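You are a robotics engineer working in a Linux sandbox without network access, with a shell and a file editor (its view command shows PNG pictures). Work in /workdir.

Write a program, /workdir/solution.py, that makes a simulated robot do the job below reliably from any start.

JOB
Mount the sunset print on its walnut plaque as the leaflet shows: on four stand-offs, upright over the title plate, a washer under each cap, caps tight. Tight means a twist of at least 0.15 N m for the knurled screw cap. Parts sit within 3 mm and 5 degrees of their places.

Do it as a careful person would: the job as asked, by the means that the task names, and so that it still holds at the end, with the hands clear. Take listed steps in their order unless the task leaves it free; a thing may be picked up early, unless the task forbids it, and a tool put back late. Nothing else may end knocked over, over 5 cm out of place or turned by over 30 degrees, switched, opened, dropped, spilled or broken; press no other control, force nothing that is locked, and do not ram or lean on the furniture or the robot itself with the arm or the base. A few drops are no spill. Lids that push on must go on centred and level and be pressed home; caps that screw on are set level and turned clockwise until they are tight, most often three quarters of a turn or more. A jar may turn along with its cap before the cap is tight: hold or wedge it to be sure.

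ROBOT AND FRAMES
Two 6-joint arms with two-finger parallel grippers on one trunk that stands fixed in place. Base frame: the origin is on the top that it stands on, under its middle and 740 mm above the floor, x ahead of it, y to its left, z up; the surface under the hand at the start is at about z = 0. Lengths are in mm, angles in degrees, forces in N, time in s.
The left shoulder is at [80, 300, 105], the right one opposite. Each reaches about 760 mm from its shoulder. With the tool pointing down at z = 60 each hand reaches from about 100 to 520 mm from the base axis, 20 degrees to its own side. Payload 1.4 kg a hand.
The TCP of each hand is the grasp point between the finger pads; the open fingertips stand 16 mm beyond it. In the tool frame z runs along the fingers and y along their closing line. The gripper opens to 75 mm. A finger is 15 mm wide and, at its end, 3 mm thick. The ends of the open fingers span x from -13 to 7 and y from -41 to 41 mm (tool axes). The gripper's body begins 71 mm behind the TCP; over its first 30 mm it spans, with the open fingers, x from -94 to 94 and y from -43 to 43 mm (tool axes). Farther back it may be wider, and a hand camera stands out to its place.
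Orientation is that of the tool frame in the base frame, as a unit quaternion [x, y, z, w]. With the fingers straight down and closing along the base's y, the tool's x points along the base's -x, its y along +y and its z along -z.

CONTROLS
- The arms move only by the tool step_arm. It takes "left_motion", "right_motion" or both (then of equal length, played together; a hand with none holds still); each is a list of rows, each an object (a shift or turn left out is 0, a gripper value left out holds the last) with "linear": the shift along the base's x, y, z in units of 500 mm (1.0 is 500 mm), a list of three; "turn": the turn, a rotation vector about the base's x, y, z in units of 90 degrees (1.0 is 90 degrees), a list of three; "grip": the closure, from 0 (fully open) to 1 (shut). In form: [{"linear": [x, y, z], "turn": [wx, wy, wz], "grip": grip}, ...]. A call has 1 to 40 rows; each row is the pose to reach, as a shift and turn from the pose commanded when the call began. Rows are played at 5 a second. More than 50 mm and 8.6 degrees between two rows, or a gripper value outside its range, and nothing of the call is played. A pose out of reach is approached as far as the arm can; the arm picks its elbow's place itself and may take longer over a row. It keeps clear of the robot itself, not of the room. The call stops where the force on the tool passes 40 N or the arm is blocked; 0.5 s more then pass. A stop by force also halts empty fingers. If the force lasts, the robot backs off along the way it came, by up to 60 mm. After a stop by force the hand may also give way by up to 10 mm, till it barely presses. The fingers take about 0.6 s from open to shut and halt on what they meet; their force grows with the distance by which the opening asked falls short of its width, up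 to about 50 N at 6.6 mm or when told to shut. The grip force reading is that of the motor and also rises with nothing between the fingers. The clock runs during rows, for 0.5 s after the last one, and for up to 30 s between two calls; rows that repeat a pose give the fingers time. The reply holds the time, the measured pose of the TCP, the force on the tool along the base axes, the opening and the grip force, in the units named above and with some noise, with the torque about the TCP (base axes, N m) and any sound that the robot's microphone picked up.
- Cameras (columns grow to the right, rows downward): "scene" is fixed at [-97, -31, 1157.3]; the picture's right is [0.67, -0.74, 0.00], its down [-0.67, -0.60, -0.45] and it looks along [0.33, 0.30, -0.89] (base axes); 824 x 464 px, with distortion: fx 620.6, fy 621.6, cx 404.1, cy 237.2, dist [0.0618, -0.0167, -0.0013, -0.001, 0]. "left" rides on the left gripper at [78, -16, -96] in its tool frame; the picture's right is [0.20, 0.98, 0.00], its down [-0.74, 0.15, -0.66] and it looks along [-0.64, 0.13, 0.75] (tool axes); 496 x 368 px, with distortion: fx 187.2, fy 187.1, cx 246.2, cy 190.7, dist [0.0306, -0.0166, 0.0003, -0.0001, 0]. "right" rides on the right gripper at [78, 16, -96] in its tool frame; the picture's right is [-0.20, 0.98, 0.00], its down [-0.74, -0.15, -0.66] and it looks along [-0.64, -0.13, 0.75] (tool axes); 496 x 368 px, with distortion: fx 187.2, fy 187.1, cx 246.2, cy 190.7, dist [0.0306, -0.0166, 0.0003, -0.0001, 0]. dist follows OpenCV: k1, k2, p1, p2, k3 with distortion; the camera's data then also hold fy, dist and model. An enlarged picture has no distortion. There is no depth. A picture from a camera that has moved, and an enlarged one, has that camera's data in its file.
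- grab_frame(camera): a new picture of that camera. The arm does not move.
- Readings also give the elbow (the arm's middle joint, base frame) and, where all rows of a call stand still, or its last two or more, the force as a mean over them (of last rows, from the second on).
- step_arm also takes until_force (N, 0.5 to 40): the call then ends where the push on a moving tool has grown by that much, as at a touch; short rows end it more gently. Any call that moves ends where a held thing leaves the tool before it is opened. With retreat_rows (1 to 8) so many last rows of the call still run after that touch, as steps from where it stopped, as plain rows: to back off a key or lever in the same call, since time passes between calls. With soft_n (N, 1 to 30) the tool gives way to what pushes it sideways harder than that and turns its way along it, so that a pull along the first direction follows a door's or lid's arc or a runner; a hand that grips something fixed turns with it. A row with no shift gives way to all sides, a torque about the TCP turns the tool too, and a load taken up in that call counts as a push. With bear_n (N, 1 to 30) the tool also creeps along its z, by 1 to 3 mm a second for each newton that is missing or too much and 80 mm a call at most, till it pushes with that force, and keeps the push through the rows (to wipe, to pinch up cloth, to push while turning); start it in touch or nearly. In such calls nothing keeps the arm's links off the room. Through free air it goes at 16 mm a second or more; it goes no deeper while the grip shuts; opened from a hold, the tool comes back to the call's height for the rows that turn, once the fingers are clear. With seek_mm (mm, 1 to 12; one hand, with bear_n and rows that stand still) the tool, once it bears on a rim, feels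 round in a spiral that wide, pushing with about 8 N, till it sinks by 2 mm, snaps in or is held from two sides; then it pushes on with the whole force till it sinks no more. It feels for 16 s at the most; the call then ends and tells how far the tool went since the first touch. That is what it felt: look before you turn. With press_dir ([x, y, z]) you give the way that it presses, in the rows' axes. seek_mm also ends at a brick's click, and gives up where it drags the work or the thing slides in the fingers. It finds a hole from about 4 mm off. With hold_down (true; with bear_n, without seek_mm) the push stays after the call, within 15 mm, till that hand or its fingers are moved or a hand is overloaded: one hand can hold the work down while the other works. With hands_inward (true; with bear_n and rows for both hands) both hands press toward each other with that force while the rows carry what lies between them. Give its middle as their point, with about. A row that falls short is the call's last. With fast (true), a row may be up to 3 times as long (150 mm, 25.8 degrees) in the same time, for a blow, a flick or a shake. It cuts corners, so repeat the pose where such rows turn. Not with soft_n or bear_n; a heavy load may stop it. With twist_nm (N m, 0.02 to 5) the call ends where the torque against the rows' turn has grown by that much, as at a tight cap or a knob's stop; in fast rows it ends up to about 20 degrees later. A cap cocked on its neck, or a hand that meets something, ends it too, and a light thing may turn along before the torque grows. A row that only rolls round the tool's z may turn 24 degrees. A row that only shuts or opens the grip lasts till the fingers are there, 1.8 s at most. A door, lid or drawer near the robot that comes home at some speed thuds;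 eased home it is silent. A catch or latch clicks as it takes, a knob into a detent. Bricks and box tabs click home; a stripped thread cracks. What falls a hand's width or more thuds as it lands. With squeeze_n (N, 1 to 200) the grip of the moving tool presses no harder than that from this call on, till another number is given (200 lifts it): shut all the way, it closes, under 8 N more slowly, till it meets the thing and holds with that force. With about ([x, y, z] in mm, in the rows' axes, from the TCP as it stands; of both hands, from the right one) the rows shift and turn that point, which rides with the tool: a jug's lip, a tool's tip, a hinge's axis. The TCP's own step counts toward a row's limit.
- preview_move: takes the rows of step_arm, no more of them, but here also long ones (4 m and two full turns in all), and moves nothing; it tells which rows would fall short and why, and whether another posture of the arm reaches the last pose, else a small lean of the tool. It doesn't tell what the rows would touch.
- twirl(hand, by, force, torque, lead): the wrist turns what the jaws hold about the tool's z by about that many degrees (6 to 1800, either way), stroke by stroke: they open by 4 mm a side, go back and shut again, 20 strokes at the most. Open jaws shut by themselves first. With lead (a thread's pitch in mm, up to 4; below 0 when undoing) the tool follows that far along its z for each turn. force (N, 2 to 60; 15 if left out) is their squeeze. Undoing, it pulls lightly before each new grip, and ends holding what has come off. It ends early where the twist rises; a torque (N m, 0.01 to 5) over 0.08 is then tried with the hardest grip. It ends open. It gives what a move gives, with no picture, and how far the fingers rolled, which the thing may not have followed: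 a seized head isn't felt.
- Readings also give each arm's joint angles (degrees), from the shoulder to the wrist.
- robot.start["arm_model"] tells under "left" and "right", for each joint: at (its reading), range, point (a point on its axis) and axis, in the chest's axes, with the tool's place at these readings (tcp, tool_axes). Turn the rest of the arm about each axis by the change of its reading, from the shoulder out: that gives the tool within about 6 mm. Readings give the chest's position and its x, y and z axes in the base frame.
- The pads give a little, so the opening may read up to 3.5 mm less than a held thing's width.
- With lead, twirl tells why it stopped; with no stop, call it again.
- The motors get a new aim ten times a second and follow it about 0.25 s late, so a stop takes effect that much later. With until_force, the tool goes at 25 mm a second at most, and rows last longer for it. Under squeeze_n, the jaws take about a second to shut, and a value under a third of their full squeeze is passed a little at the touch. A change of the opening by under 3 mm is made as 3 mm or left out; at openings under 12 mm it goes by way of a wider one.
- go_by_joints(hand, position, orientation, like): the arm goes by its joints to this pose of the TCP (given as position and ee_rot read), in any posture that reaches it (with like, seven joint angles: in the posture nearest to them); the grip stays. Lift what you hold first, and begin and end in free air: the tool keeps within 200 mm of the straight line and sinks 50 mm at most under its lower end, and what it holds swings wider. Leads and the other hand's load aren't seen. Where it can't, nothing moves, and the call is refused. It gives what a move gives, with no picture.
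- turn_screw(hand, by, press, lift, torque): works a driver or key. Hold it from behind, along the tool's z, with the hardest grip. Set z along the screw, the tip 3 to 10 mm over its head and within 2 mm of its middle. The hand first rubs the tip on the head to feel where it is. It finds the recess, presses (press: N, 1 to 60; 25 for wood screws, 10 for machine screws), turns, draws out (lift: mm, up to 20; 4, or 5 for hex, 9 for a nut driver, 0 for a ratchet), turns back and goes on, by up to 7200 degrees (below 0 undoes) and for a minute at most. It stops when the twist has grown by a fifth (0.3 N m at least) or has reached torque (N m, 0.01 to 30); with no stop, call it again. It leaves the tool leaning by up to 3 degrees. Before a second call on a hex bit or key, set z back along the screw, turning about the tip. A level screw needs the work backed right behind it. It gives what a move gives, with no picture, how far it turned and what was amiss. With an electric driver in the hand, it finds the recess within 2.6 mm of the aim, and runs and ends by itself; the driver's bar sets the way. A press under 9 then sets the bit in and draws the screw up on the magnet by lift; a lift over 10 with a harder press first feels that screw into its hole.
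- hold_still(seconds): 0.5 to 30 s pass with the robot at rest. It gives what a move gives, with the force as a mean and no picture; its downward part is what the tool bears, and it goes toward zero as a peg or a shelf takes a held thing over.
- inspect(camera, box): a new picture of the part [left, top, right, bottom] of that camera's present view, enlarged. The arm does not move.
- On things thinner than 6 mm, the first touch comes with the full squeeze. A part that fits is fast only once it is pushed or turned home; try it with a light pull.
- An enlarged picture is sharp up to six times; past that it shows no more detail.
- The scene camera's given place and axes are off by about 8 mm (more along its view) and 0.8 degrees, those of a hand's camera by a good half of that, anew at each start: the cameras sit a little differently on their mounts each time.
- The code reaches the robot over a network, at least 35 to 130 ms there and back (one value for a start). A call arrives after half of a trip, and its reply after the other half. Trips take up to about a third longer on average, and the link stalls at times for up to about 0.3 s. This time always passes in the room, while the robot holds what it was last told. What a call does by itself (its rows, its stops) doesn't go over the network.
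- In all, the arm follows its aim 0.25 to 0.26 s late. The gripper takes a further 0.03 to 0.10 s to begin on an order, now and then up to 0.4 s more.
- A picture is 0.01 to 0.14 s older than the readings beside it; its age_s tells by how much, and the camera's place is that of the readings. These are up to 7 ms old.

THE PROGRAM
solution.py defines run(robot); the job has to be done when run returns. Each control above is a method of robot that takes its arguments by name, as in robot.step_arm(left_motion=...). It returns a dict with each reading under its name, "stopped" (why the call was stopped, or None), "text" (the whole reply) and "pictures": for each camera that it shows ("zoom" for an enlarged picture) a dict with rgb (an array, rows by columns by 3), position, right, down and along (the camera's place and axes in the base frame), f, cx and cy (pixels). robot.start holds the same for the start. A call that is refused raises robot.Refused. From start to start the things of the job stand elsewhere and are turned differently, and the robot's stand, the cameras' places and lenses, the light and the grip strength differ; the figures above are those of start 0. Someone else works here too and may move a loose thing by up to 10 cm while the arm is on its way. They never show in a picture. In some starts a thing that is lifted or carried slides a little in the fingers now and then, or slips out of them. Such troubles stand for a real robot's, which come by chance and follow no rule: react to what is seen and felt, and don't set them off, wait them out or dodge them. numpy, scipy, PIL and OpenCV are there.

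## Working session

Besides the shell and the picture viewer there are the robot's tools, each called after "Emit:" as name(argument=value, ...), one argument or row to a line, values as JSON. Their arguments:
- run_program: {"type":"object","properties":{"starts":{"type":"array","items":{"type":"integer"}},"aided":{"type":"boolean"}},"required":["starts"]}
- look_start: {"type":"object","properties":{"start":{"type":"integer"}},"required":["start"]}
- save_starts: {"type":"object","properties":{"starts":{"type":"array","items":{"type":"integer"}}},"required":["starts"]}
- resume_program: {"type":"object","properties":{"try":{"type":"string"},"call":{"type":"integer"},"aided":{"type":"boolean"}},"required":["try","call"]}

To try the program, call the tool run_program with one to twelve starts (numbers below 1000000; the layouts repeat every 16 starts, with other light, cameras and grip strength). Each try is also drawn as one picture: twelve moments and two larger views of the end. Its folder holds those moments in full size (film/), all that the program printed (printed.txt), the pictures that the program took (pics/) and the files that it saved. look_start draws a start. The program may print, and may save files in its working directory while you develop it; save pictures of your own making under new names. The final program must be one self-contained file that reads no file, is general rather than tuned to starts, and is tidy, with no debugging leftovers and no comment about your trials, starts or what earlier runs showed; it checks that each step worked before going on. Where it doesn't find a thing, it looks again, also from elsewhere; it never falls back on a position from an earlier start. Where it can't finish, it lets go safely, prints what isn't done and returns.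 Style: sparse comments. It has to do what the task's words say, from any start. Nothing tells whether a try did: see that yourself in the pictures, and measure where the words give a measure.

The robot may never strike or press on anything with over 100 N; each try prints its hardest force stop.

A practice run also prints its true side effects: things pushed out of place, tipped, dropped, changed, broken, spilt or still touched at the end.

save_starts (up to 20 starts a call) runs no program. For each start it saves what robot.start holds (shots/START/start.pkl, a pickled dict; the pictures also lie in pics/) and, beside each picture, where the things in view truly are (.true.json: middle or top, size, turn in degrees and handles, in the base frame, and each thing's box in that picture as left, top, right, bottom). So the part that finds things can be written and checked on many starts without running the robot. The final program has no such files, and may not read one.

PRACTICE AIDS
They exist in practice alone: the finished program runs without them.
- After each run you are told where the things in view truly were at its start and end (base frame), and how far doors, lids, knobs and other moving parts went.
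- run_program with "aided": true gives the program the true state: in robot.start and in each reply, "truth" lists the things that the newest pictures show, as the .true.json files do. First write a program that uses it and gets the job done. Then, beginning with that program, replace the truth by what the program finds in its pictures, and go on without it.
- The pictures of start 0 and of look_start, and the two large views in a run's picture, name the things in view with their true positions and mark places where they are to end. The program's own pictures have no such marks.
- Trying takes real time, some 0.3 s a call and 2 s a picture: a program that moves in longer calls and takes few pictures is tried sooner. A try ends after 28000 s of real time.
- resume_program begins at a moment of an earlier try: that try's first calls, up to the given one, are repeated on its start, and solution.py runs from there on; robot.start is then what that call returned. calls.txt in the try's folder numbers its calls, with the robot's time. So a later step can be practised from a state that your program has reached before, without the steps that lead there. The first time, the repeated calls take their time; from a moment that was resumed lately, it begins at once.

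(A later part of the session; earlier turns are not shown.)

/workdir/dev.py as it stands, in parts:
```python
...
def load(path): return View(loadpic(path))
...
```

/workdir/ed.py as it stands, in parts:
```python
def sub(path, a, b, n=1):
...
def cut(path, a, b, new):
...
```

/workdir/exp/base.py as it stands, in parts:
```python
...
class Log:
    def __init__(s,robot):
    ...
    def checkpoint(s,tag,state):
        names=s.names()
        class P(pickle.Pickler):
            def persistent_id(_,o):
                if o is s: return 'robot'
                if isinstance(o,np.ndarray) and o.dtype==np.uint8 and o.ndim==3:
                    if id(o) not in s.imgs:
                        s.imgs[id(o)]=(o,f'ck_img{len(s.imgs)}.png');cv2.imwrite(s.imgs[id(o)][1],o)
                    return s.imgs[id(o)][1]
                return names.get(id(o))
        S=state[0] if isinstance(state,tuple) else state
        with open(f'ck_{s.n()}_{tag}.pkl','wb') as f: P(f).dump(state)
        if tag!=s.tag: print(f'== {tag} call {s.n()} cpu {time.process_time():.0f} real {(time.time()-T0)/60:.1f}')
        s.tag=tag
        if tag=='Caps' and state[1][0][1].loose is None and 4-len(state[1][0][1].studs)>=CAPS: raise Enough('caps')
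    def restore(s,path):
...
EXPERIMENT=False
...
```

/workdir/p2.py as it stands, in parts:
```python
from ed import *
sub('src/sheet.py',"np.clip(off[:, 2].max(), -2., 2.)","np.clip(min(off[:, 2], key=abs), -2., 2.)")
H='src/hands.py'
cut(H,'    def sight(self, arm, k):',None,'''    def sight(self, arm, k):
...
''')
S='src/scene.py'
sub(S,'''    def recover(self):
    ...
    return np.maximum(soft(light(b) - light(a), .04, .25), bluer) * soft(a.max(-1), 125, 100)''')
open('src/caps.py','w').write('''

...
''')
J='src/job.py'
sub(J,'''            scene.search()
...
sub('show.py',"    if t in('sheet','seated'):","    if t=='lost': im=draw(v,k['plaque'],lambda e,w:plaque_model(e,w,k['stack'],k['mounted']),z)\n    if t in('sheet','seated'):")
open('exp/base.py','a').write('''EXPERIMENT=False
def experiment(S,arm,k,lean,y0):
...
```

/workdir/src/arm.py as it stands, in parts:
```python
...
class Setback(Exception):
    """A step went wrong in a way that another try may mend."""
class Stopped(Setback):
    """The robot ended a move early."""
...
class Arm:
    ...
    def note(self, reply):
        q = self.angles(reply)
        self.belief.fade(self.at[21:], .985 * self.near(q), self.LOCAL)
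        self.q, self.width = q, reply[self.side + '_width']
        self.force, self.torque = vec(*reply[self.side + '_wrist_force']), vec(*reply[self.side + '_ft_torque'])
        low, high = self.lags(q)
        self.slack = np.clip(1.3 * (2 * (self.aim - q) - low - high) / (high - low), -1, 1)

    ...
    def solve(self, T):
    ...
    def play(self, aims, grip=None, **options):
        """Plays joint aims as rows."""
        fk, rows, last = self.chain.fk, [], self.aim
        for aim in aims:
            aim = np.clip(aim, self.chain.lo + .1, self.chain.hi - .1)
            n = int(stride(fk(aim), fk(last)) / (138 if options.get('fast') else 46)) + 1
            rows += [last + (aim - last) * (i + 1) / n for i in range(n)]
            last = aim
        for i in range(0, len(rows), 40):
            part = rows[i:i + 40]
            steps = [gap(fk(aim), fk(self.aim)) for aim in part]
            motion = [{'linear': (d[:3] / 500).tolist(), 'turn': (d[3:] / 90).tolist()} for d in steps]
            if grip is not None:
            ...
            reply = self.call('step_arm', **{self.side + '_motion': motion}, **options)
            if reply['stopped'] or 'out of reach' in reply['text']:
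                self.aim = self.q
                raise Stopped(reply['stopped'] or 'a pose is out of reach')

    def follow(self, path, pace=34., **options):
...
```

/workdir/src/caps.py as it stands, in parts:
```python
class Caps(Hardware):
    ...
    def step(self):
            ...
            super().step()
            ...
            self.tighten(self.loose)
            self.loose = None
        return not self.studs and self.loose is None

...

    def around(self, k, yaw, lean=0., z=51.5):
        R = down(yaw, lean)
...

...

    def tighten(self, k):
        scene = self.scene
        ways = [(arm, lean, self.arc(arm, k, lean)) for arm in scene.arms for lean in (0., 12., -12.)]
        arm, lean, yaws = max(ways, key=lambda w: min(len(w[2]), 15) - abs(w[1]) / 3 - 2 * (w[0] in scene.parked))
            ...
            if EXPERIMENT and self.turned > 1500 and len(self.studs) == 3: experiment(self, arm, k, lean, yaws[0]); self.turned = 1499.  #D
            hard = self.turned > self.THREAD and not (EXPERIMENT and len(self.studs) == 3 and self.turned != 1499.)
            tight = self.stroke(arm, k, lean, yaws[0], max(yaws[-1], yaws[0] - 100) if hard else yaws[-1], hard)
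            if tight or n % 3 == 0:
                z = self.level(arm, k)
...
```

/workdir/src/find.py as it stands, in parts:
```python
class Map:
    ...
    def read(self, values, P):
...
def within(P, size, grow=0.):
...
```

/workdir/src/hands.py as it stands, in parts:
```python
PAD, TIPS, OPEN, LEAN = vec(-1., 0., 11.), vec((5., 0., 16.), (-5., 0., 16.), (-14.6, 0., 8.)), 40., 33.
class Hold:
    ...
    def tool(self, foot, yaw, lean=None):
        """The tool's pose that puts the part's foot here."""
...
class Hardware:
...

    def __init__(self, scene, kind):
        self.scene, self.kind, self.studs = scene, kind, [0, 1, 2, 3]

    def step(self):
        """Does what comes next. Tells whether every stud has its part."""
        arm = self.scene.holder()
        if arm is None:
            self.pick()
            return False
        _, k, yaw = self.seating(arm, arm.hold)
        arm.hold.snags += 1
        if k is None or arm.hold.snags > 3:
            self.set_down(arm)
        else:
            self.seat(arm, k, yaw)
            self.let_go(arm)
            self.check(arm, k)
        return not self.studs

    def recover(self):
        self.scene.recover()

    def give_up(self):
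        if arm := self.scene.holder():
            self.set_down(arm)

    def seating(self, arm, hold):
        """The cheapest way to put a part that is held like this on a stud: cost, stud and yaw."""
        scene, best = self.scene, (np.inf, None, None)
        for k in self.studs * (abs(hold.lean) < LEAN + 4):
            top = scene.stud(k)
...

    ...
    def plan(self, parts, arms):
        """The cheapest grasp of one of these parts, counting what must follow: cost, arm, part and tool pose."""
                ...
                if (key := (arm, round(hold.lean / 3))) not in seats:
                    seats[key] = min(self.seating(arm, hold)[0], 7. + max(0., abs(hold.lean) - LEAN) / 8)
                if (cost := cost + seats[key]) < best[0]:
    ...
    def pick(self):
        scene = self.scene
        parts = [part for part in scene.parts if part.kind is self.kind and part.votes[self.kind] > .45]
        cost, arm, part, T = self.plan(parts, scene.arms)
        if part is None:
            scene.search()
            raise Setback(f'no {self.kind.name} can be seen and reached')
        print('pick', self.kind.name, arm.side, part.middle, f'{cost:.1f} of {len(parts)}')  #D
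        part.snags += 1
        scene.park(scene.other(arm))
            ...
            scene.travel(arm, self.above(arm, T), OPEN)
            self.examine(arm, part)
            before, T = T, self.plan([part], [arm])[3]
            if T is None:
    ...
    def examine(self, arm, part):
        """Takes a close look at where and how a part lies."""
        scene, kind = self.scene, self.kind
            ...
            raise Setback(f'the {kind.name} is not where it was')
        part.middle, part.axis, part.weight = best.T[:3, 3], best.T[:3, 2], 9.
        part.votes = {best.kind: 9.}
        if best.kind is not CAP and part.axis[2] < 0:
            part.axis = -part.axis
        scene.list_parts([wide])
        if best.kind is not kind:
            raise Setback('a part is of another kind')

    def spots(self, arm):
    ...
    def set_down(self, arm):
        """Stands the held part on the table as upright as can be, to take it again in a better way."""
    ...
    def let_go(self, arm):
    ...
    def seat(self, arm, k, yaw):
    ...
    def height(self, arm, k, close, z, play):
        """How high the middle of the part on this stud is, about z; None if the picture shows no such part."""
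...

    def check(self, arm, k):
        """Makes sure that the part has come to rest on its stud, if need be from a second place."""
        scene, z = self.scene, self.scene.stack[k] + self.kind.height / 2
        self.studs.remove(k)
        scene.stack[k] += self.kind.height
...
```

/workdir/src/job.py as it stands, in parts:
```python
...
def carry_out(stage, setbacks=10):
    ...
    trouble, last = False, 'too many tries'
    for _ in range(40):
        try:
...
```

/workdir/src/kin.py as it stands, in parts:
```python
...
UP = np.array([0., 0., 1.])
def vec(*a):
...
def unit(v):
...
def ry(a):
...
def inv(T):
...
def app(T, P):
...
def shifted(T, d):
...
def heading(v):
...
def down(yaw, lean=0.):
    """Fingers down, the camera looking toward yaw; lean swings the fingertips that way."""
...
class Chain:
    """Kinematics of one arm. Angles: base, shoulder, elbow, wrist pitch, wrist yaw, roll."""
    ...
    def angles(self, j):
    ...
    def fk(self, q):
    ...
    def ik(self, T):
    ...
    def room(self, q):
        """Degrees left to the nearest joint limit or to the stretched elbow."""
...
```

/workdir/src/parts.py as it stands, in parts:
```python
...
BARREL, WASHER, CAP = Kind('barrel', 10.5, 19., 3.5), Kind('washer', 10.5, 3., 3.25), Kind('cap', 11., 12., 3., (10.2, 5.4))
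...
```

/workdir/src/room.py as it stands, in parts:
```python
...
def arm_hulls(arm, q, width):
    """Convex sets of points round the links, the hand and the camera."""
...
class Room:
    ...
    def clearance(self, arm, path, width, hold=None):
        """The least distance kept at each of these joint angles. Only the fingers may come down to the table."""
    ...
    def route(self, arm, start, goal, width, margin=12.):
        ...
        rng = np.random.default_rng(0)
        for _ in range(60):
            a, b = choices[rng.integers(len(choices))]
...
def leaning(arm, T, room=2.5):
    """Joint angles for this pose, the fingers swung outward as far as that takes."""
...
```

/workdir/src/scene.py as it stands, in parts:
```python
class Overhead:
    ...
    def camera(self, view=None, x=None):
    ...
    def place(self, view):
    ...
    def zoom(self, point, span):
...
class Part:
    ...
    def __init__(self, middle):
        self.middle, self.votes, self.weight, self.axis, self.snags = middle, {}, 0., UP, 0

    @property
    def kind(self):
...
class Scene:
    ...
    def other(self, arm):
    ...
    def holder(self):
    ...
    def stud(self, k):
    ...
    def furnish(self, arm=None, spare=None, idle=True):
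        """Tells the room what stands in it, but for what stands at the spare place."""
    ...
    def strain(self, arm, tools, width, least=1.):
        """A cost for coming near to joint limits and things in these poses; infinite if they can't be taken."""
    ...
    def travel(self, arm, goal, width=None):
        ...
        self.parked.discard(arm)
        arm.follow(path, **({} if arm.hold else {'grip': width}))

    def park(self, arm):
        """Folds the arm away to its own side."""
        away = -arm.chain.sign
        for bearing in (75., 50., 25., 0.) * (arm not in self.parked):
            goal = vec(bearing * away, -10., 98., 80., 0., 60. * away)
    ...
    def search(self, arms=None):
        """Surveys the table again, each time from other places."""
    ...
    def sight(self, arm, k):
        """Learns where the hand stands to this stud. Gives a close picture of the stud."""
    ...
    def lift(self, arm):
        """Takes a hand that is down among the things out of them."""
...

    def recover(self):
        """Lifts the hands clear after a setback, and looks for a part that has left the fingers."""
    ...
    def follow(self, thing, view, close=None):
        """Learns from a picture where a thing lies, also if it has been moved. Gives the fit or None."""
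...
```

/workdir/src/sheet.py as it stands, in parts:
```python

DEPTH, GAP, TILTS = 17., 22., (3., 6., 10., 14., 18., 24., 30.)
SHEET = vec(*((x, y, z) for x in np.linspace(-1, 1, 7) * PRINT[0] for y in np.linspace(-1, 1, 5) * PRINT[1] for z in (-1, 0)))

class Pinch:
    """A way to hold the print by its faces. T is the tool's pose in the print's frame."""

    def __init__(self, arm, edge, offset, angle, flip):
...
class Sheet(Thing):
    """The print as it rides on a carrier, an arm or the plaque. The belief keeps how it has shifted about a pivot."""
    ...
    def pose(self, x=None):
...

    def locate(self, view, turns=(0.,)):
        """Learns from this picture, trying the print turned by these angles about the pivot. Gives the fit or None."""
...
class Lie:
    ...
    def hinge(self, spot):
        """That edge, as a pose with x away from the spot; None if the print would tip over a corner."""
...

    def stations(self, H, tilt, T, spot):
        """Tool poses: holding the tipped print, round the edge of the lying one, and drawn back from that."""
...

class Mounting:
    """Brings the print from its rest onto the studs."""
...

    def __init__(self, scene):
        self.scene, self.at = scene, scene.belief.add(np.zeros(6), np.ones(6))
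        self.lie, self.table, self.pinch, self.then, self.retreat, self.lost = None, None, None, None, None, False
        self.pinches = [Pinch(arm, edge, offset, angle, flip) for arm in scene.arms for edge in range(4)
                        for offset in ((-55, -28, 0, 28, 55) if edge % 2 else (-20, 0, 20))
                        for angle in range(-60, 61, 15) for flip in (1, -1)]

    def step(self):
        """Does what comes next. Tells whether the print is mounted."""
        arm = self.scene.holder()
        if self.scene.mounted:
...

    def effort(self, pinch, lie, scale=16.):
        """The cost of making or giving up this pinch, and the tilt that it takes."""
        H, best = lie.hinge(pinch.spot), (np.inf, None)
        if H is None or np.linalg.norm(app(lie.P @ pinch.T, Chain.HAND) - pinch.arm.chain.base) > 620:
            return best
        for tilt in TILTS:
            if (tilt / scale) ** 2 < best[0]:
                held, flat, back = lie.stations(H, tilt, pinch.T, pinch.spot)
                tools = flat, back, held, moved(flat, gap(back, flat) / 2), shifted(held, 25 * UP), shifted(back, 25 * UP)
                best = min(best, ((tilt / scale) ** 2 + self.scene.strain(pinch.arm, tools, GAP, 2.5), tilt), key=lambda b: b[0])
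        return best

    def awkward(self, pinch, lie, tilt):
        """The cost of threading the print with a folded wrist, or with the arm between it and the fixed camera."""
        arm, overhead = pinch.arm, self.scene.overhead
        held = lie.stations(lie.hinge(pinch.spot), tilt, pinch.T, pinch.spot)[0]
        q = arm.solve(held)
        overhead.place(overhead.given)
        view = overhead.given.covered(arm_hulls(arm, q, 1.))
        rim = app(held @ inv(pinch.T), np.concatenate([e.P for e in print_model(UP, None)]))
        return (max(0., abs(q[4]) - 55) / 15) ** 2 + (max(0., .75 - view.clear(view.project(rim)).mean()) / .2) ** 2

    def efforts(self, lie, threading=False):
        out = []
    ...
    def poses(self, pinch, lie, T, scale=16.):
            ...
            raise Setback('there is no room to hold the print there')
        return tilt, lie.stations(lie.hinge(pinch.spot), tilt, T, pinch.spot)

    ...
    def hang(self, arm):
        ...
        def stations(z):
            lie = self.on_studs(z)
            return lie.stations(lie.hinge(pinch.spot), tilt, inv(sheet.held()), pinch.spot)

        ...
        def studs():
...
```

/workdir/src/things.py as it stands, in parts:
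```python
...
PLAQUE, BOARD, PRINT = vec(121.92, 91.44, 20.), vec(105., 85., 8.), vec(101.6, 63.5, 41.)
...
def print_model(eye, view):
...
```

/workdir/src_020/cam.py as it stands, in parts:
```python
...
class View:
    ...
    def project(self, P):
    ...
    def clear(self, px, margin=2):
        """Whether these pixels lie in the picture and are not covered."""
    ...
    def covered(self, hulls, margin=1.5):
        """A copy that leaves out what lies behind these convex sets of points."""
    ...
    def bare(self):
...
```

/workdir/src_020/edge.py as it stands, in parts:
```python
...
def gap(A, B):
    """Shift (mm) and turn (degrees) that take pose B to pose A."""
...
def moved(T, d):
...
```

```bash
cd /workdir && sed -n 146,163p runs/022_start3/calls.txt | cut -c1-150; ls runs/022_start3/pics | grep png | awk -F_ '$1>=145 && $1<=200' | tr '\n' ' '; python3 tile.py 3 $(ls runs/022_start3/pics/*.png | awk -F/ '{split($NF,a,"_"); if (a[1]>=145 && a[1]<=200 && a[2]=="left.png") print}' | head -9)
```

```text
146 253.6 s step_arm
147 253.7 s grab_frame
148 254.9 s hold_still
149 255.0 s grab_frame
150 255.1 s inspect
151 257.2 s step_arm
152 258.9 s step_arm
153 260.9 s step_arm
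154 263.2 s step_arm
155 264.8 s step_arm
156 264.9 s grab_frame
157 266.1 s hold_still
158 266.2 s grab_frame
159 267.3 s hold_still
160 267.5 s grab_frame
161 268.6 s hold_still
162 268.7 s inspect
163 277.9 s step_arm
145_left.png 146_zoom.png 152_left.png 153_zoom.png 165_left.png 166_zoom.png 173_zoom.png 176_left.png 178_left.png 179_zoom.png 185_left.png 187_left.png 190_left.png 192_zoom.png 195_left.png 198_left.png 200_left.png 
```

View /workdir/v/a.png

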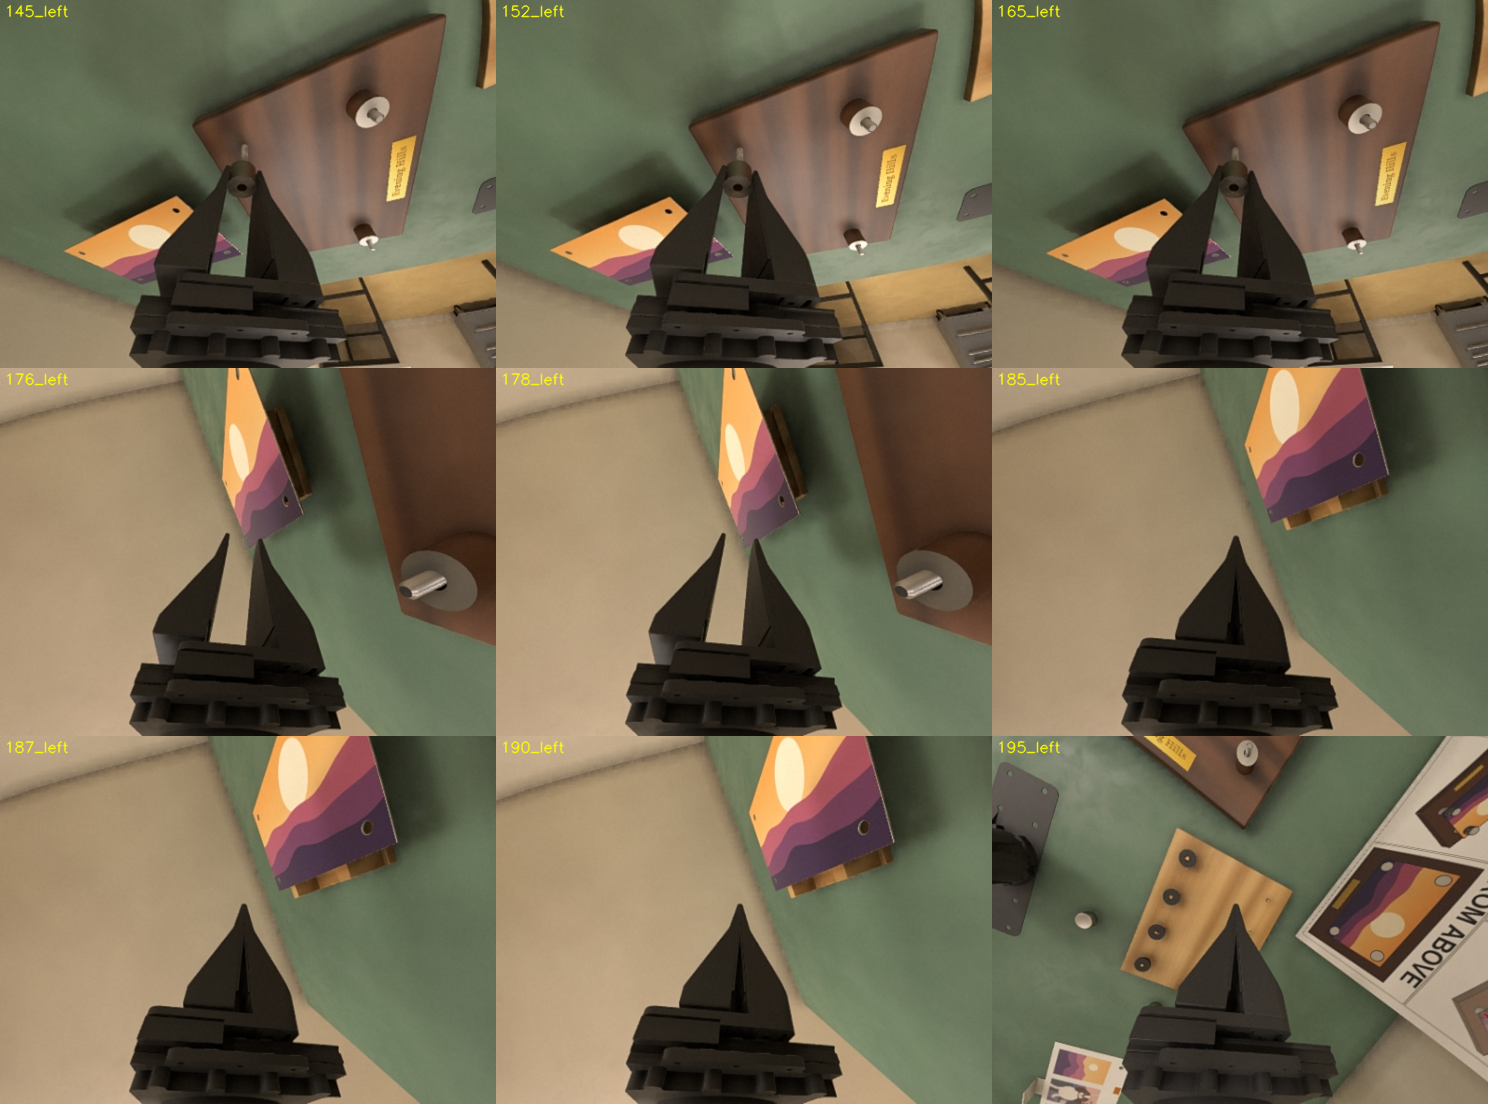

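```bash
cd /workdir && cat > t2.py <<'E'
exec(open('dev.py').read())
import sys
for run in sorted(glob.glob('runs/022_start*')):
    L=pickle.load(open(run+'/log.pkl','rb'));st=L[0]['out']
    ch={s:Chain(s,st['arm_model'][s],st['chest position'][2]) for s in('left','right')}
    cmd={s:ch[s].fk(ch[s].angles(st[s+'_joint angles'])) for s in ch};since=99
    for n,e in enumerate(L):
        if e['name']!='step_arm' or not e['out']: continue
        for s in ch:
            if s+'_motion' in e['args']:
                w=e['args'][s+'_motion'][-1];cmd[s]=moved(cmd[s],np.r_[vec(*w['linear'])*500,vec(*w['turn'])*90]);q=ch[s].angles(e['out'][s+'_joint angles']);a=ch[s].ik(cmd[s])
                oor='out of reach' in e['out']['text']
                since=0 if oor else since+1
                if since<4: print(run[5:],n,s,'cmd-q',None if a is None else a-q,'q',q.round(),e['out']['stopped'],[l[:150] for l in e['out']['text'].split('\n') if 'reach' in l])
                if e['out']['stopped']: cmd[s]=ch[s].fk(q)
E
python3 t2.py | cut -c1-330 | head -40
```

```text
022_start2 176 right cmd-q [ 0.25 -2.86  1.76 -2.22  0.63 -0.81] q [57. 51. 52. 47. -6. 12.] None ["right hand out of reach, approached as far as the arm can: row 1 (row 1: the arm can't take that pose from this posture; short by 0.0 mm and 3.0 degre"]
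022_start2 177 right cmd-q [ 0.25 -2.86  1.76 -2.22  0.63 -0.81] q [57. 51. 52. 47. -6. 12.] None []
022_start2 178 right cmd-q [  0.25  -6.66  15.37 -10.58   0.64  -0.81] q [57. 58. 27. 65. -6. 12.] None []
022_start2 179 right cmd-q [-130.28  -69.65   76.42   12.5    10.87  -73.1 ] q [52. 59. 17. 73. -6.  9.] None ["right hand out of reach, approached as far as the arm can: row 3 (row 3: the arm can't take that pose from this posture; short by 32.0 mm and 1.0 degr"]
022_start2 180 right cmd-q None q [-75. -10.  98.  80.  -1. -60.] None []
022_start2 181 left cmd-q [-0.6   1.14 -1.15  0.64  1.4   0.66] q [-24.  27.  74.  81.  24.  71.] None []
022_start2 183 left cmd-q [-0.52  1.48 -1.49  0.7   1.2  -0.47] q [-54.  28.  72.  82.  24.  70.] None []
022_start7 716 left cmd-q [ 3.21 -3.57  3.09 -0.17  2.98  4.27] q [ 33.  11. 126.  84. -58.  46.] None ["left hand out of reach, approached as far as the arm can: row 3 (row 3: the arm would meet the robot's body; short by 6.0 mm and 1.0 degrees)"]
022_start7 719 left cmd-q [ 1.97 -2.16  1.61  1.45  0.44  2.79] q [ 32.  11. 124.  86. -59.  45.] None []
022_start7 722 left cmd-q [ 2.07 -1.47  2.45 -0.41  0.39  3.06] q [ 32.  11. 124.  84. -59.  45.] None []
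022_start7 723 left cmd-q [ 2.1  -1.64  2.32  1.07  0.72  2.92] q [ 32.  11. 124.  86. -59.  45.] None []
```

```bash
cd /workdir && cat > t2.py <<'E'
exec(open('dev.py').read())
import sys
run=sys.argv[1];a0,a1=int(sys.argv[2]),int(sys.argv[3])
L=pickle.load(open('runs/'+run+'/log.pkl','rb'));st=L[0]['out']
ch={s:Chain(s,st['arm_model'][s],st['chest position'][2]) for s in('left','right')}
cmd={s:ch[s].fk(ch[s].angles(st[s+'_joint angles'])) for s in ch}
for n,e in enumerate(L):
    if e['name']!='step_arm' or not e['out']: continue
    for s in ch:
        if s+'_motion' in e['args']:
            w=e['args'][s+'_motion'][-1];cmd[s]=moved(cmd[s],np.r_[vec(*w['linear'])*500,vec(*w['turn'])*90]);q=ch[s].angles(e['out'][s+'_joint angles']);a=ch[s].ik(cmd[s])
            if a0<=n<=a1: print(n,s[0],len(e['args'][s+'_motion']),'step',(vec(*w['linear'])*500).round(1),(vec(*w['turn'])*90).round(1),w.get('grip') and round(w['grip'],2),'cmd-q',None if a is None else (a-q).round(1),'q',q.round(1),'F',e['out'][s+'_wrist_force'],'w',e['out'][s+'_width'],e['out']['stopped'],'OOR' if 'reach' in e['out']['text'] else '')
            if e['out']['stopped']: cmd[s]=ch[s].fk(q)
E
python3 t2.py 022_start2 160 180; python3 -c "
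import pickle
L=pickle.load(open('runs/022_start2/log.pkl','rb'))
for n in (176,179): print([l for l in L[n]['out']['text'].split('\n') if 'reach' in l])"; grep -n -B12 -A6 "176 step_arm" runs/022_start2/printed.txt | cut -c1-200
```

```text
160 r 7 step [-0.7 -0.7 -2. ] [-0.2  0.3 -0.2] None cmd-q [-0.   1.7  0.1  0.1 -0.6  0.7] q [56.7 51.4 44.9 53.9 -7.2 17.1] F [-0.5, 0.1, 0.9] w 19.3 None 
161 r 3 step [-0.4  0.5  0. ] [ 0.3  0.3 -0.8] None cmd-q [-0.1  1.6 -0.5  0.1 -0.6  0.6] q [56.8 51.5 45.5 53.9 -7.2 18. ] F [-2.6, -3.0, 0.3] w 19.3 None 
162 r 3 step [2.2 0.9 3.8] [-0.1 -0.9  1.6] None cmd-q [-0.1  1.6 -1.2  0.1 -0.6 -1. ] q [56.8 51.5 45.5 53.9 -7.2 17.8] F [-2.2, -3.3, -1.6] w 19.3 None 
163 r 3 step [1.2 0.6 2.3] [-0.  -0.5  0.8] None cmd-q [-0.1  1.5 -1.4  0.1 -0.6 -1. ] q [56.8 51.6 45.3 53.9 -7.2 16.8] F [-3.9, -6.4, -1.1] w 19.3 None 
164 r 6 step [0.3 0.9 1.4] [ 0.3 -0.  -0.3] None cmd-q [-0.   1.4 -1.5  0.2 -0.6 -0.6] q [56.7 51.7 45.2 53.8 -7.2 16.8] F [-3.0, -4.2, -1.0] w 19.3 None 
165 r 7 step [-3.7 -2.6 -7.2] [-0.2  1.4 -2. ] None cmd-q [-0.1  0.9  2.3 -0.1 -0.6  0.7] q [56.8 52.2 42.7 54.1 -7.2 17.7] F [-0.8, -0.6, 0.9] w 19.3 None 
166 r 6 step [ -5.7  -8.5 -10.6] [-2.6  1.8 -0.1] None cmd-q [-0.1  0.9  1.7  0.8 -0.5  0.6] q [56.8 53.  43.3 55.5 -7.3 17.9] F [-1.1, -1.0, 0.6] w 19.3 None 
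167 r 4 step [ 8.4 10.3 54.6] [ 5.3 -4.5  1.6] None cmd-q [-0.  -2.7 -0.6  0.4 -0.7 -0.6] q [56.7 52.8 42.2 55.9 -7.1 17.3] F [-0.6, -0.5, -2.8] w 19.1 None 
168 r 7 step [ -5.2  -5.2 -44.6] [-3.8  3.7 -1.8] None cmd-q [-0.2  1.   1.1  0.1 -0.5  0.4] q [56.9 52.8 42.3 56.2 -7.3 18.3] F [0.3, -1.7, 0.8] w 19.1 None 
169 r 6 step [ 6.7  5.3 11.2] [ 0.5 -2.4  3.3] None cmd-q [-0.1  0.8 -0.1 -0.1 -0.4 -0.8] q [56.8 53.4 40.8 56.5 -7.4 15.8] F [-3.7, -6.6, -1.8] w 19.1 None 
170 r 7 step [-4.9 -3.1 -9.7] [-0.2  2.  -2.9] None cmd-q [-0.1  1.1  1.3  0.  -0.4  0.7] q [56.8 53.1 41.2 56.3 -7.4 17.6] F [-1.3, -1.4, 0.9] w 19.1 None 
171 r 6 step [-0.9 -1.1 -2.4] [-0.3  0.3 -0.2] None cmd-q [-0.1  0.8  1.2  0.  -0.4  0.6] q [56.8 53.4 41.7 56.3 -7.4 17.9] F [0.2, 0.4, 0.6] w 19.1 None 
174 r 3 step [-0.5 -0.8 -9.7] [-0.9  0.6 -0. ] None cmd-q [-0.1  0.9  1.   0.  -0.5  0.2] q [56.8 54.3 41.9 56.3 -7.3 18.3] F [-1.6, -2.5, 1.2] w 19.1 None 
175 r 10 step [-2.  12.9 17.6] [ 4.5 -5.3  8.6] None cmd-q [ 0.3 -2.7  1.6 -2.   0.5 -0.8] q [57.3 50.8 52.6 46.7 -6.3 11.6] F [5.1, 7.2, 0.6] w 19.1 None 
176 r 3 step [0. 0. 0.] [0. 0. 0.] 0.47 cmd-q [ 0.3 -2.9  1.8 -2.2  0.6 -0.8] q [57.3 51.  52.4 46.9 -6.4 11.6] F [-0.7, -0.7, -0.5] w 40.2 None OOR
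177 r 3 step [0. 0. 0.] [0. 0. 0.] 0.46 cmd-q [ 0.3 -2.9  1.8 -2.2  0.6 -0.8] q [57.3 51.  52.4 46.9 -6.4 11.6] F [-0.6, -0.7, -0.7] w 40.2 None 
178 r 6 step [ 0.  -0.  26.3] [-1.   0.6 -0. ] None cmd-q [  0.2  -6.7  15.4 -10.6   0.6  -0.8] q [57.3 57.6 27.3 65.1 -6.4 11.6] F [-3.5, -5.9, -1.5] w 40.2 None 
179 r 38 step [-285.8 -705.9  124.1] [-15.6  20.8 -60.2] 0.46 cmd-q [-130.3  -69.6   76.4   12.5   10.9  -73.1] q [52.4 58.7 17.2 73.3 -6.3  9.3] F [-0.5, -1.3, 0.2] w 40.2 None OOR
180 r 36 step [-322.5 -673.2   61.4] [-15.   23.4 -57.6] 0.46 cmd-q None q [-74.7  -9.5  98.3  79.9  -0.9 -60.5] F [1.5, -2.8, 3.4] w 40.2 None 
["right hand out of reach, approached as far as the arm can: row 1 (row 1: the arm can't take that pose from this posture; short by 0.0 mm and 3.0 degrees)"]
["right hand out of reach, approached as far as the arm can: row 3 (row 3: the arm can't take that pose from this posture; short by 32.0 mm and 1.0 degrees)"]
53-  shut 19.6 [ 0.74  0.61 -0.81  0.05 -0.2  -0.09] [ 0.7 -2.1  4.3]
54-seat 3 45 33.1
55-    plaque (np.float64(0.73), 147) [-0.01 -0.2   0.  ] [-0.18  0.39 -1.63 -0.3  -0.3  -0.01]
56-    held 0.95 [-0.67 -0.22 11.18] [-0.29 -0.22  0.36] 32.9
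57-    miss [ 1.14  2.08 15.81]
58-    plaque (np.float64(0.74), 151) [ 0.24 -0.21  0.  ] [-0.85  0.67 -1.57 -0.35 -0.25  0.05]
59-    held 1.00 [-0.76 -0.28 11.22] [-0.39 -0.28  0.39] 32.1
60-    miss [-0.98  0.11  4.2 ]
61-    plaque (np.float64(0.79), 150) [-0.07  0.02  0.  ] [-0.52  0.47 -1.61 -0.3  -0.19  0.04]
62-    held 0.97 [-0.77 -0.25 11.13] [-0.39 -0.25  0.31] 32.6
63-    miss [ 0.53 -0.15  1.57]
64-  dip 8.8 [-0.11  0.83  1.16 -0.04 -0.47  0.22] [-1.6 -2.5  1.2]
65:  ! 176 step_arm None ["right hand out of reach, approached as far as the arm can: row 1 (row 1: the arm can't take that pose from this posture; short by 0.0 mm and 3.0 degrees)"]
66-SETBACK a pose is out of reach ['step', 'let_go', 'grip', 'play']
67-search 1
68-  ! 179 step_arm None ["right hand out of reach, approached as far as the arm can: row 3 (row 3: the arm can't take that pose from this posture; short by 32.0 mm and 1.0 degrees)"]
69-SETBACK a pose is out of reach ['step', 'pick', 'search', 'park', 'travel', 'follow', 'play']
70-search 2
71-SETBACK no barrel can be seen and reached ['step', 'pick']
```

```bash
cd /workdir && cat > t3.py <<'E'
exec(open('dev.py').read())
for run in sorted(glob.glob('runs/022_start*'))+glob.glob('runs/020_start0'):
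    L=pickle.load(open(run+'/log.pkl','rb'));out=[]
    for s in('left','right'):
        cur=[]
        for n,e in enumerate(L):
            if not e['out'] or s+'_width' not in e['out'] or s+'_motion' not in e['args']: continue
            w=e['out'][s+'_width']
            if w<3: cur.append((n,w,e['out'][s+'_grip_force'],e['tag']))
            elif cur: out.append((s[0],cur));cur=[]
        if cur: out.append((s[0],cur))
    print(run[5:],' | '.join(f"{s}{c[0][0]} {str(c[0][3])[:4]} n{len(c)} w {min(x[1] for x in c)}-{max(x[1] for x in c)} g {np.median([x[2] for x in c]):.0f}" for s,c in out if len(c)>1)[:420])
E
python3 t3.py; grep -h go_by_joints exp/*.py src_020/*.py | head -3
```

```text
022_start0 l1 Surv n6 w 0.0-0.0 g 38 | l129 Moun n7 w 0.6-0.6 g 50 | l157 Moun n59 w 0.6-0.9 g 50 | r12 Surv n41 w 0.0-0.0 g 32
022_start1 l1 Surv n6 w 0.0-0.0 g 44 | l101 Hard n62 w 0.0-0.0 g 32 | r14 Surv n68 w 0.0-0.0 g 44
022_start10 l1 Surv n6 w 0.0-0.0 g 38 | l100 Hard n62 w 0.0-0.0 g 24 | r12 Surv n68 w 0.0-0.0 g 36
022_start13 l1 Surv n6 w 0.0-0.0 g 40 | l152 Hard n56 w 0.0-0.0 g 36 | r12 Surv n6 w 0.0-0.0 g 39 | r65 Hard n7 w 0.0-0.0 g 27 | r161 Hard n56 w 0.0-0.0 g 21
022_start14 l1 Surv n6 w 0.0-0.0 g 37 | l142 Moun n7 w 0.2-0.2 g 51 | l175 Moun n75 w 0.4-0.4 g 50 | l273 Moun n37 w 0.4-0.6 g 50 | r14 Surv n46 w 0.0-0.0 g 36
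022_start2 l1 Surv n6 w 0.0-0.0 g 38 | l181 Hard n5 w 0.0-0.0 g 39 | l283 Moun n6 w 0.0-0.0 g 0 | r12 Surv n6 w 0.0-0.0 g 39 | r190 Hard n5 w 0.7-0.7 g 0 | r240 Moun n43 w 0.0-0.2 g 51
022_start3 l1 Surv n6 w 0.0-0.0 g 38 | l154 Moun n9 w 0.0-0.0 g 38 | l194 Moun n8 w 0.0-0.0 g 39 | r12 Surv n17 w 0.0-0.0 g 39
022_start4 l1 Surv n51 w 0.0-0.0 g 39 | r14 Surv n6 w 0.0-0.0 g 40 | r40 Hard n6 w 0.0-0.0 g 0 | r183 Moun n2 w 0.5-0.5 g 51 | r188 Moun n57 w 0.5-0.5 g 51
022_start6 l1 Surv n6 w 0.0-0.0 g 39 | l149 Moun n72 w 0.7-0.7 g 52 | r12 Surv n63 w 0.0-0.0 g 36
022_start7 l1 Surv n6 w 0.0-0.0 g 43 | l460 Moun n9 w 0.0-0.0 g 43 | l505 Moun n8 w 0.0-0.0 g 43 | l536 Moun n320 w 0.4-0.4 g 56 | r12 Surv n6 w 0.0-0.0 g 43 | r478 Moun n11 w 0.0-0.0 g 24
022_start8 l1 Surv n6 w 0.0-0.0 g 44 | l129 Moun n42 w 0.0-0.3 g 57 | r12 Surv n22 w 0.0-0.0 g 39
022_start9 l1 Surv n6 w 0.0-0.0 g 43 | l139 Moun n7 w 0.0-0.0 g 22 | l168 Moun n53 w 0.3-0.6 g 59 | r14 Surv n63 w 0.0-0.0 g 45
020_start0 l1 Surv n6 w 0.0-0.0 g 38 | l146 Moun n6 w 0.0-0.0 g 38 | l186 Moun n180 w 0.6-0.6 g 50 | l1132 Caps n6 w 0.0-0.0 g 32 | l1155 Caps n6 w 0.0-0.0 g 29 | l1183 Caps n6 w 0.0-0.0 g 29 | l1218 Caps n6 w 0.0-0.0 g 29 | l1244 Caps n6 w 0.0-0.0 g 29 | l1279 Caps n6 w 0.0-0.0 g 29 | l1305 Caps n6 w 0.0-0.0 g 28 | l1340 Caps n6 w 0.0-0.0 g 21 | r12 Surv n59 w 0.0-0.0 g 38
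    return arm.call('go_by_joints',hand=arm.side,position=T[:3,3].tolist(),orientation=Rot.from_matrix(T[:3,:3]).as_quat().tolist(),like=list(j))
            T=arm.chain.fk(arm.aim);arm.call('go_by_joints',hand=arm.side,position=T[:3,3].tolist(),orientation=Rot.from_matrix(T[:3,:3]).as_quat().tolist())
```

```bash
cd /workdir && cat > t3.py <<'E'
exec(open('dev.py').read())
for run,s,a,b in (('022_start7','left',536,900),('022_start2','right',238,300),('022_start8','left',127,200),('022_start9','left',137,230),('022_start14','left',140,330)):
    L=pickle.load(open('runs/'+run+'/log.pkl','rb'))
    v=[(n,e['out'][s+'_grip_force'],e['out']['stopped']) for n,e in enumerate(L) if a<=n<=b and e['out'] and s+'_width' in e['out'] and e['out'][s+'_width']<3]
    o=[];last=None
    for n,g,st in v:
        if last is None or abs(g-last)>3 or st: o.append(f'{n}:{g:.0f}'+(' '+st[:30] if st else ''));last=g
    print(run,' '.join(o))
E
python3 t3.py
```

```text
022_start7 536:56
022_start2 240:51 281:39 stopped in row 20 (right hand)
022_start8 129:57
022_start9 139:22 168:60
022_start14 142:51
```

```bash
cd /workdir && cp -r src src_022 && cat > p1.py <<'E'
from ed import *
# ---- arm
f='src/arm.py'
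sub(f,"""        self.q, self.width = q, reply[self.side + '_width']
""","""        self.q, self.joints = q, list(reply[self.side + '_joint angles'])
        self.width, self.squeeze = reply[self.side + '_width'], reply[self.side + '_grip_force']
""")
sub(f,"""            if reply['stopped'] or 'out of reach' in reply['text']:
                self.aim = self.q
                raise Stopped(reply['stopped'] or 'a pose is out of reach')
""","""            if reply['stopped']:
                self.aim = self.q
                raise Stopped(reply['stopped'])
            if 'out of reach' in reply['text']:
                short = np.abs(self.aim - self.q).max()
                self.settle()
                if short > 5:
                    raise Setback('a pose is out of reach')

    def settle(self):
        \"\"\"Makes the commanded pose, from which rows count, the present one.\"\"\"
        q = self.q
        T = self.chain.fk(q)
        with contextlib.suppress(self.robot.Refused):
            reply = self.robot.go_by_joints(hand=self.side, position=T[:3, 3].tolist(), like=self.joints,
                                            orientation=Rot.from_matrix(T[:3, :3]).as_quat().tolist())
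            self.aim = q
            self.note(reply)
""")
# ---- scene
f='src/scene.py'
sub(f,"""        arm.follow(path, **({} if arm.hold else {'grip': width}))
""","""        arm.follow(path, **({} if arm.hold else {'grip': width}))
        if np.abs(arm.q - goal).max() > 4:
            print('  astray', arm.q - goal)  #D
            arm.settle()
            arm.follow([goal])
""")
# ---- hands
f='src/hands.py'
cut(f,"    def __init__(self, scene, kind):","    def recover(self):",'''    def __init__(self, scene, kind):
        self.scene, self.kind, self.studs, self.placed = scene, kind, [0, 1, 2, 3], None

    def step(self):
        """Does what comes next. Tells whether every stud has its part."""
        arm = self.scene.holder()
        if self.placed:
            self.check(*self.placed)
            self.placed = None
        elif arm is None:
            self.pick()
        else:
            _, k, yaw = self.seating(arm, arm.hold)
            arm.hold.snags += 1
            if k is None or arm.hold.snags > 3:
                self.set_down(arm)
            else:
                self.seat(arm, k, yaw)
                self.release(arm, k)
        return not self.studs and not self.placed

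    def release(self, arm, k):
        self.studs.remove(k)
        self.scene.stack[k] += self.kind.height
        self.placed = arm, k
        self.let_go(arm)

''')
sub(f,"for k in self.studs * (abs(hold.lean) < LEAN + 4):","for k in self.studs * (-LEAN - 4 < hold.lean < 26):")
sub(f,"7. + max(0., abs(hold.lean) - LEAN) / 8)","4.5 + max(0., abs(hold.lean) - LEAN) / 8)")
sub(f,"""        parts = [part for part in scene.parts if part.kind is self.kind and part.votes[self.kind] > .45]
        cost, arm, part, T = self.plan(parts, scene.arms)
        if part is None:
""","""        parts = [part for part in scene.parts if part.kind is self.kind and part.votes[self.kind] > .45]
        cost, arm, part, T = self.plan(parts, scene.arms)
        if part is None:
            parts = [part for part in scene.parts if not part.examined and (part.kind is WASHER) == (self.kind is WASHER)]
            cost, arm, part, T = self.plan(parts, scene.arms)
        if part is None:
""")
sub(f,"""            self.examine(arm, part)
            before""","""            if not self.examine(arm, part):
                return
            before""")
sub(f,'''        """Takes a close look at where and how a part lies."""''','''        """Takes a close look at where and how a part lies. Tells whether it is of the right kind."""''')
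sub(f,"""        part.middle, part.axis, part.weight = best.T[:3, 3], best.T[:3, 2], 9.
        part.votes = {best.kind: 9.}
""","""        part.middle, part.axis, part.weight = best.T[:3, 3], best.T[:3, 2], 9.
        part.votes, part.examined = {best.kind: 9.}, True
""")
sub(f,"""        if best.kind is not kind:
            raise Setback('a part is of another kind')
""","""        part.snags -= best.kind is not kind
        return best.kind is kind
""")
cut(f,"    def check(self, arm, k):",None,'''    def vantage(self, arm, k):
        """Goes to another place from which the camera sees this stud."""
        scene, now = self.scene, heading(-arm.tool()[:3, 0])
        scene.park(scene.other(arm))
        scene.furnish(arm)
        for turn in sorted(range(-180, 180, 20), key=lambda turn: abs(abs(turn) - 50)):
            goal = leaning(arm, pose(down(now + turn), scene.stud(k) + 42 * UP), 8.)
            if goal is not None and scene.room.clearance(arm, [goal], OPEN)[0] > 10:
                return scene.travel(arm, goal, OPEN)
        raise Setback('a stud cannot be looked at')

    def check(self, arm, k):
        """Makes sure that the part has come to rest on its stud, if need be from a second place."""
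        scene, z = self.scene, self.scene.stack[k] - self.kind.height / 2
        near = np.linalg.norm(arm.tool()[:3, 3] - scene.stud(k)) < 70
        if not near or self.height(arm, k, arm.zoom(scene.stud(k), 75), z, (1.5, 1.5, .7)) is None:
            self.vantage(arm, k)
            if self.height(arm, k, scene.sight(arm, k), z, (1., 1., .7)) is None:
                self.missing(arm, k, z - self.kind.height / 2)

    def missing(self, arm, k, stack):
        self.studs.append(k)
        self.scene.stack[k], self.placed = stack, None
        self.scene.search([arm])
        raise Setback(f'the {self.kind.name} is not on its stud')
''')
sub('src/scene.py',"""        self.middle, self.votes, self.weight, self.axis, self.snags = middle, {}, 0., UP, 0
""","""        self.middle, self.axis, self.votes, self.weight = middle, UP, {}, 0.
        self.examined, self.snags = False, 0
""")
# ---- caps
f='src/caps.py'
cut(f,"    def __init__(self, scene):","    def around(",'''    def __init__(self, scene):
        super().__init__(scene, CAP)
        self.turned, self.first = 0., None

    def release(self, arm, k):
        self.turned, self.first = 0., None
        self.scene.stack[k] = self.START - CAP.height / 2
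        super().release(arm, k)

''')
sub(f,"    def tighten(self, k):\n        scene = self.scene\n",'    def check(self, arm, k):\n        """Turns the cap until it is tight and has come down."""\n        scene = self.scene\n')
sub(f,"            self.loose = None\n","")
sub(f,"""            hard = self.turned > self.THREAD and not (EXPERIMENT and len(self.studs) == 3 and self.turned != 1499.)
""","""            hard = self.turned > self.THREAD
            hard = hard and not (EXPERIMENT and len(self.studs) == 3 and self.turned != 1499.)  #D
""")
sub('exp/base.py',"state[1][0][1].loose is None","state[1][0][1].placed is None")
sub('src/job.py',"for _ in range(40):","for _ in range(60):")
# ---- sheet
f='src/sheet.py'
sub(f,"DEPTH, GAP, TILTS = 17., 22., (3., 6., 10., 14., 18., 24., 30.)","DEPTH, GAP, TILTS, STEEP = 17., 22., (3., 6., 10., 14., 18., 24., 30.), 12.")
cut(f,"    def stations(self, H, tilt, T, spot):","class Mounting",'''    def tool(self, tilt, T, spot, lift=None):
        """The pose of a tool that holds the print, tipped by tilt, as T; or its edge, with the print tipped only by lift."""
        H = self.hinge(spot)
        held, now = (H @ pose(ry(a)) @ inv(H) @ self.P for a in (tilt, tilt if lift is None else min(lift, tilt)))
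        return shifted(held @ T, app(now, spot) - app(held, spot))

    def stations(self, tilt, T, spot):
        """Tool poses: holding the tipped print, round the edge of the lying one, and drawn back from that."""
        flat, normal = self.tool(tilt, T, spot, 0.), self.P[:3, 2]
        return self.tool(tilt, T, spot), flat, shifted(flat, -27 * unit(flat[:3, 2] - normal * (normal @ flat[:3, 2])))

    def play(self, tool):
        """How far the open fingers stay from the print's faces."""
        T = inv(self.P) @ tool
        sides = [(app(T, FACE + (0, s * GAP / 2, 0)) + .5 * UP) * (1, 1, s * np.sign(T[2, 1])) for s in (-1, 1)]
        return min(P[within(P, PRINT, 3), 2].min(initial=9.) for P in sides)


''')
sub(f,"\n\nclass Pinch:","""FACE = vec(*((x, 0., z) for z in range(16, -30, -3) for x in np.linspace(max(-.8 * (24 - z), -.7 * (28 - z)), 7, 6)))


class Pinch:""")
cut(f,"    def effort(self, pinch, lie, scale=16.):","    def efforts(",'''    def effort(self, pinch, lie, scale=16.):
        """The cost of making or giving up this pinch, and the tilt that it takes."""
        best, arm = (np.inf, None), pinch.arm
        if lie.hinge(pinch.spot) is None or np.linalg.norm(app(lie.P @ pinch.T, Chain.HAND) - arm.chain.base) > 620:
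            return best
        for tilt in TILTS:
            if (tilt / scale) ** 2 < best[0]:
                held, flat, back = lie.stations(tilt, pinch.T, pinch.spot)
                tools = flat, back, held, moved(flat, gap(back, flat) / 2), shifted(held, 25 * UP), shifted(back, 25 * UP)
                if (cost := (tilt / scale) ** 2 + self.scene.strain(arm, tools, GAP, 2.5)) < best[0]:
                    best = min(best, (cost + (max(0., 6 - lie.play(flat)) / 1.5) ** 2, tilt), key=lambda b: b[0])
        return best

    def awkward(self, pinch, lie, tilt):
        """The cost of threading the print with a folded wrist, or with the arm between it and the fixed camera."""
        arm, held, view = pinch.arm, lie.tool(tilt, pinch.T, pinch.spot), self.scene.overhead.given.bare()
        q = arm.solve(held)
        self.scene.overhead.place(view)
        shown = Sheet.visible(held @ inv(pinch.T), view.covered(arm_hulls(arm, q, 1.)))
        return (max(0., abs(q[4]) - 55) / 15) ** 2 + (max(0., .75 - shown) / .2) ** 2

''')
sub(f,"""    def locate(self, view""","""    @staticmethod
    def visible(P, view):
        \"\"\"The share of the print's rim that this picture shows.\"\"\"
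        return view.clear(view.project(app(P, np.concatenate([e.P for e in print_model(UP, None)])))).mean()

    def locate(self, view""")
sub(f,"return tilt, lie.stations(lie.hinge(pinch.spot), tilt, T, pinch.spot)","return tilt, lie.stations(tilt, T, pinch.spot)")
sub(f,"return lie.stations(lie.hinge(pinch.spot), tilt, inv(sheet.held()), pinch.spot)","return lie.stations(tilt, inv(sheet.held()), pinch.spot)")
E
python3 p1.py && grep -n "" src/sheet.py | sed -n '1,12p'
```

```text
1:
2:
3:DEPTH, GAP, TILTS, STEEP = 17., 22., (3., 6., 10., 14., 18., 24., 30.), 12.
4:SHEET = vec(*((x, y, z) for x in np.linspace(-1, 1, 7) * PRINT[0] for y in np.linspace(-1, 1, 5) * PRINT[1] for z in (-1, 0)))
5:FACE = vec(*((x, 0., z) for z in range(16, -30, -3) for x in np.linspace(max(-.8 * (24 - z), -.7 * (28 - z)), 7, 6)))
6:
7:
8:class Pinch:
9:    """A way to hold the print by its faces. T is the tool's pose in the print's frame."""
10:
11:    def __init__(self, arm, edge, offset, angle, flip):
12:        E, z, y = pose(rz(90 * edge)), rz(angle) @ vec(1, 0, 0), UP * flip
```

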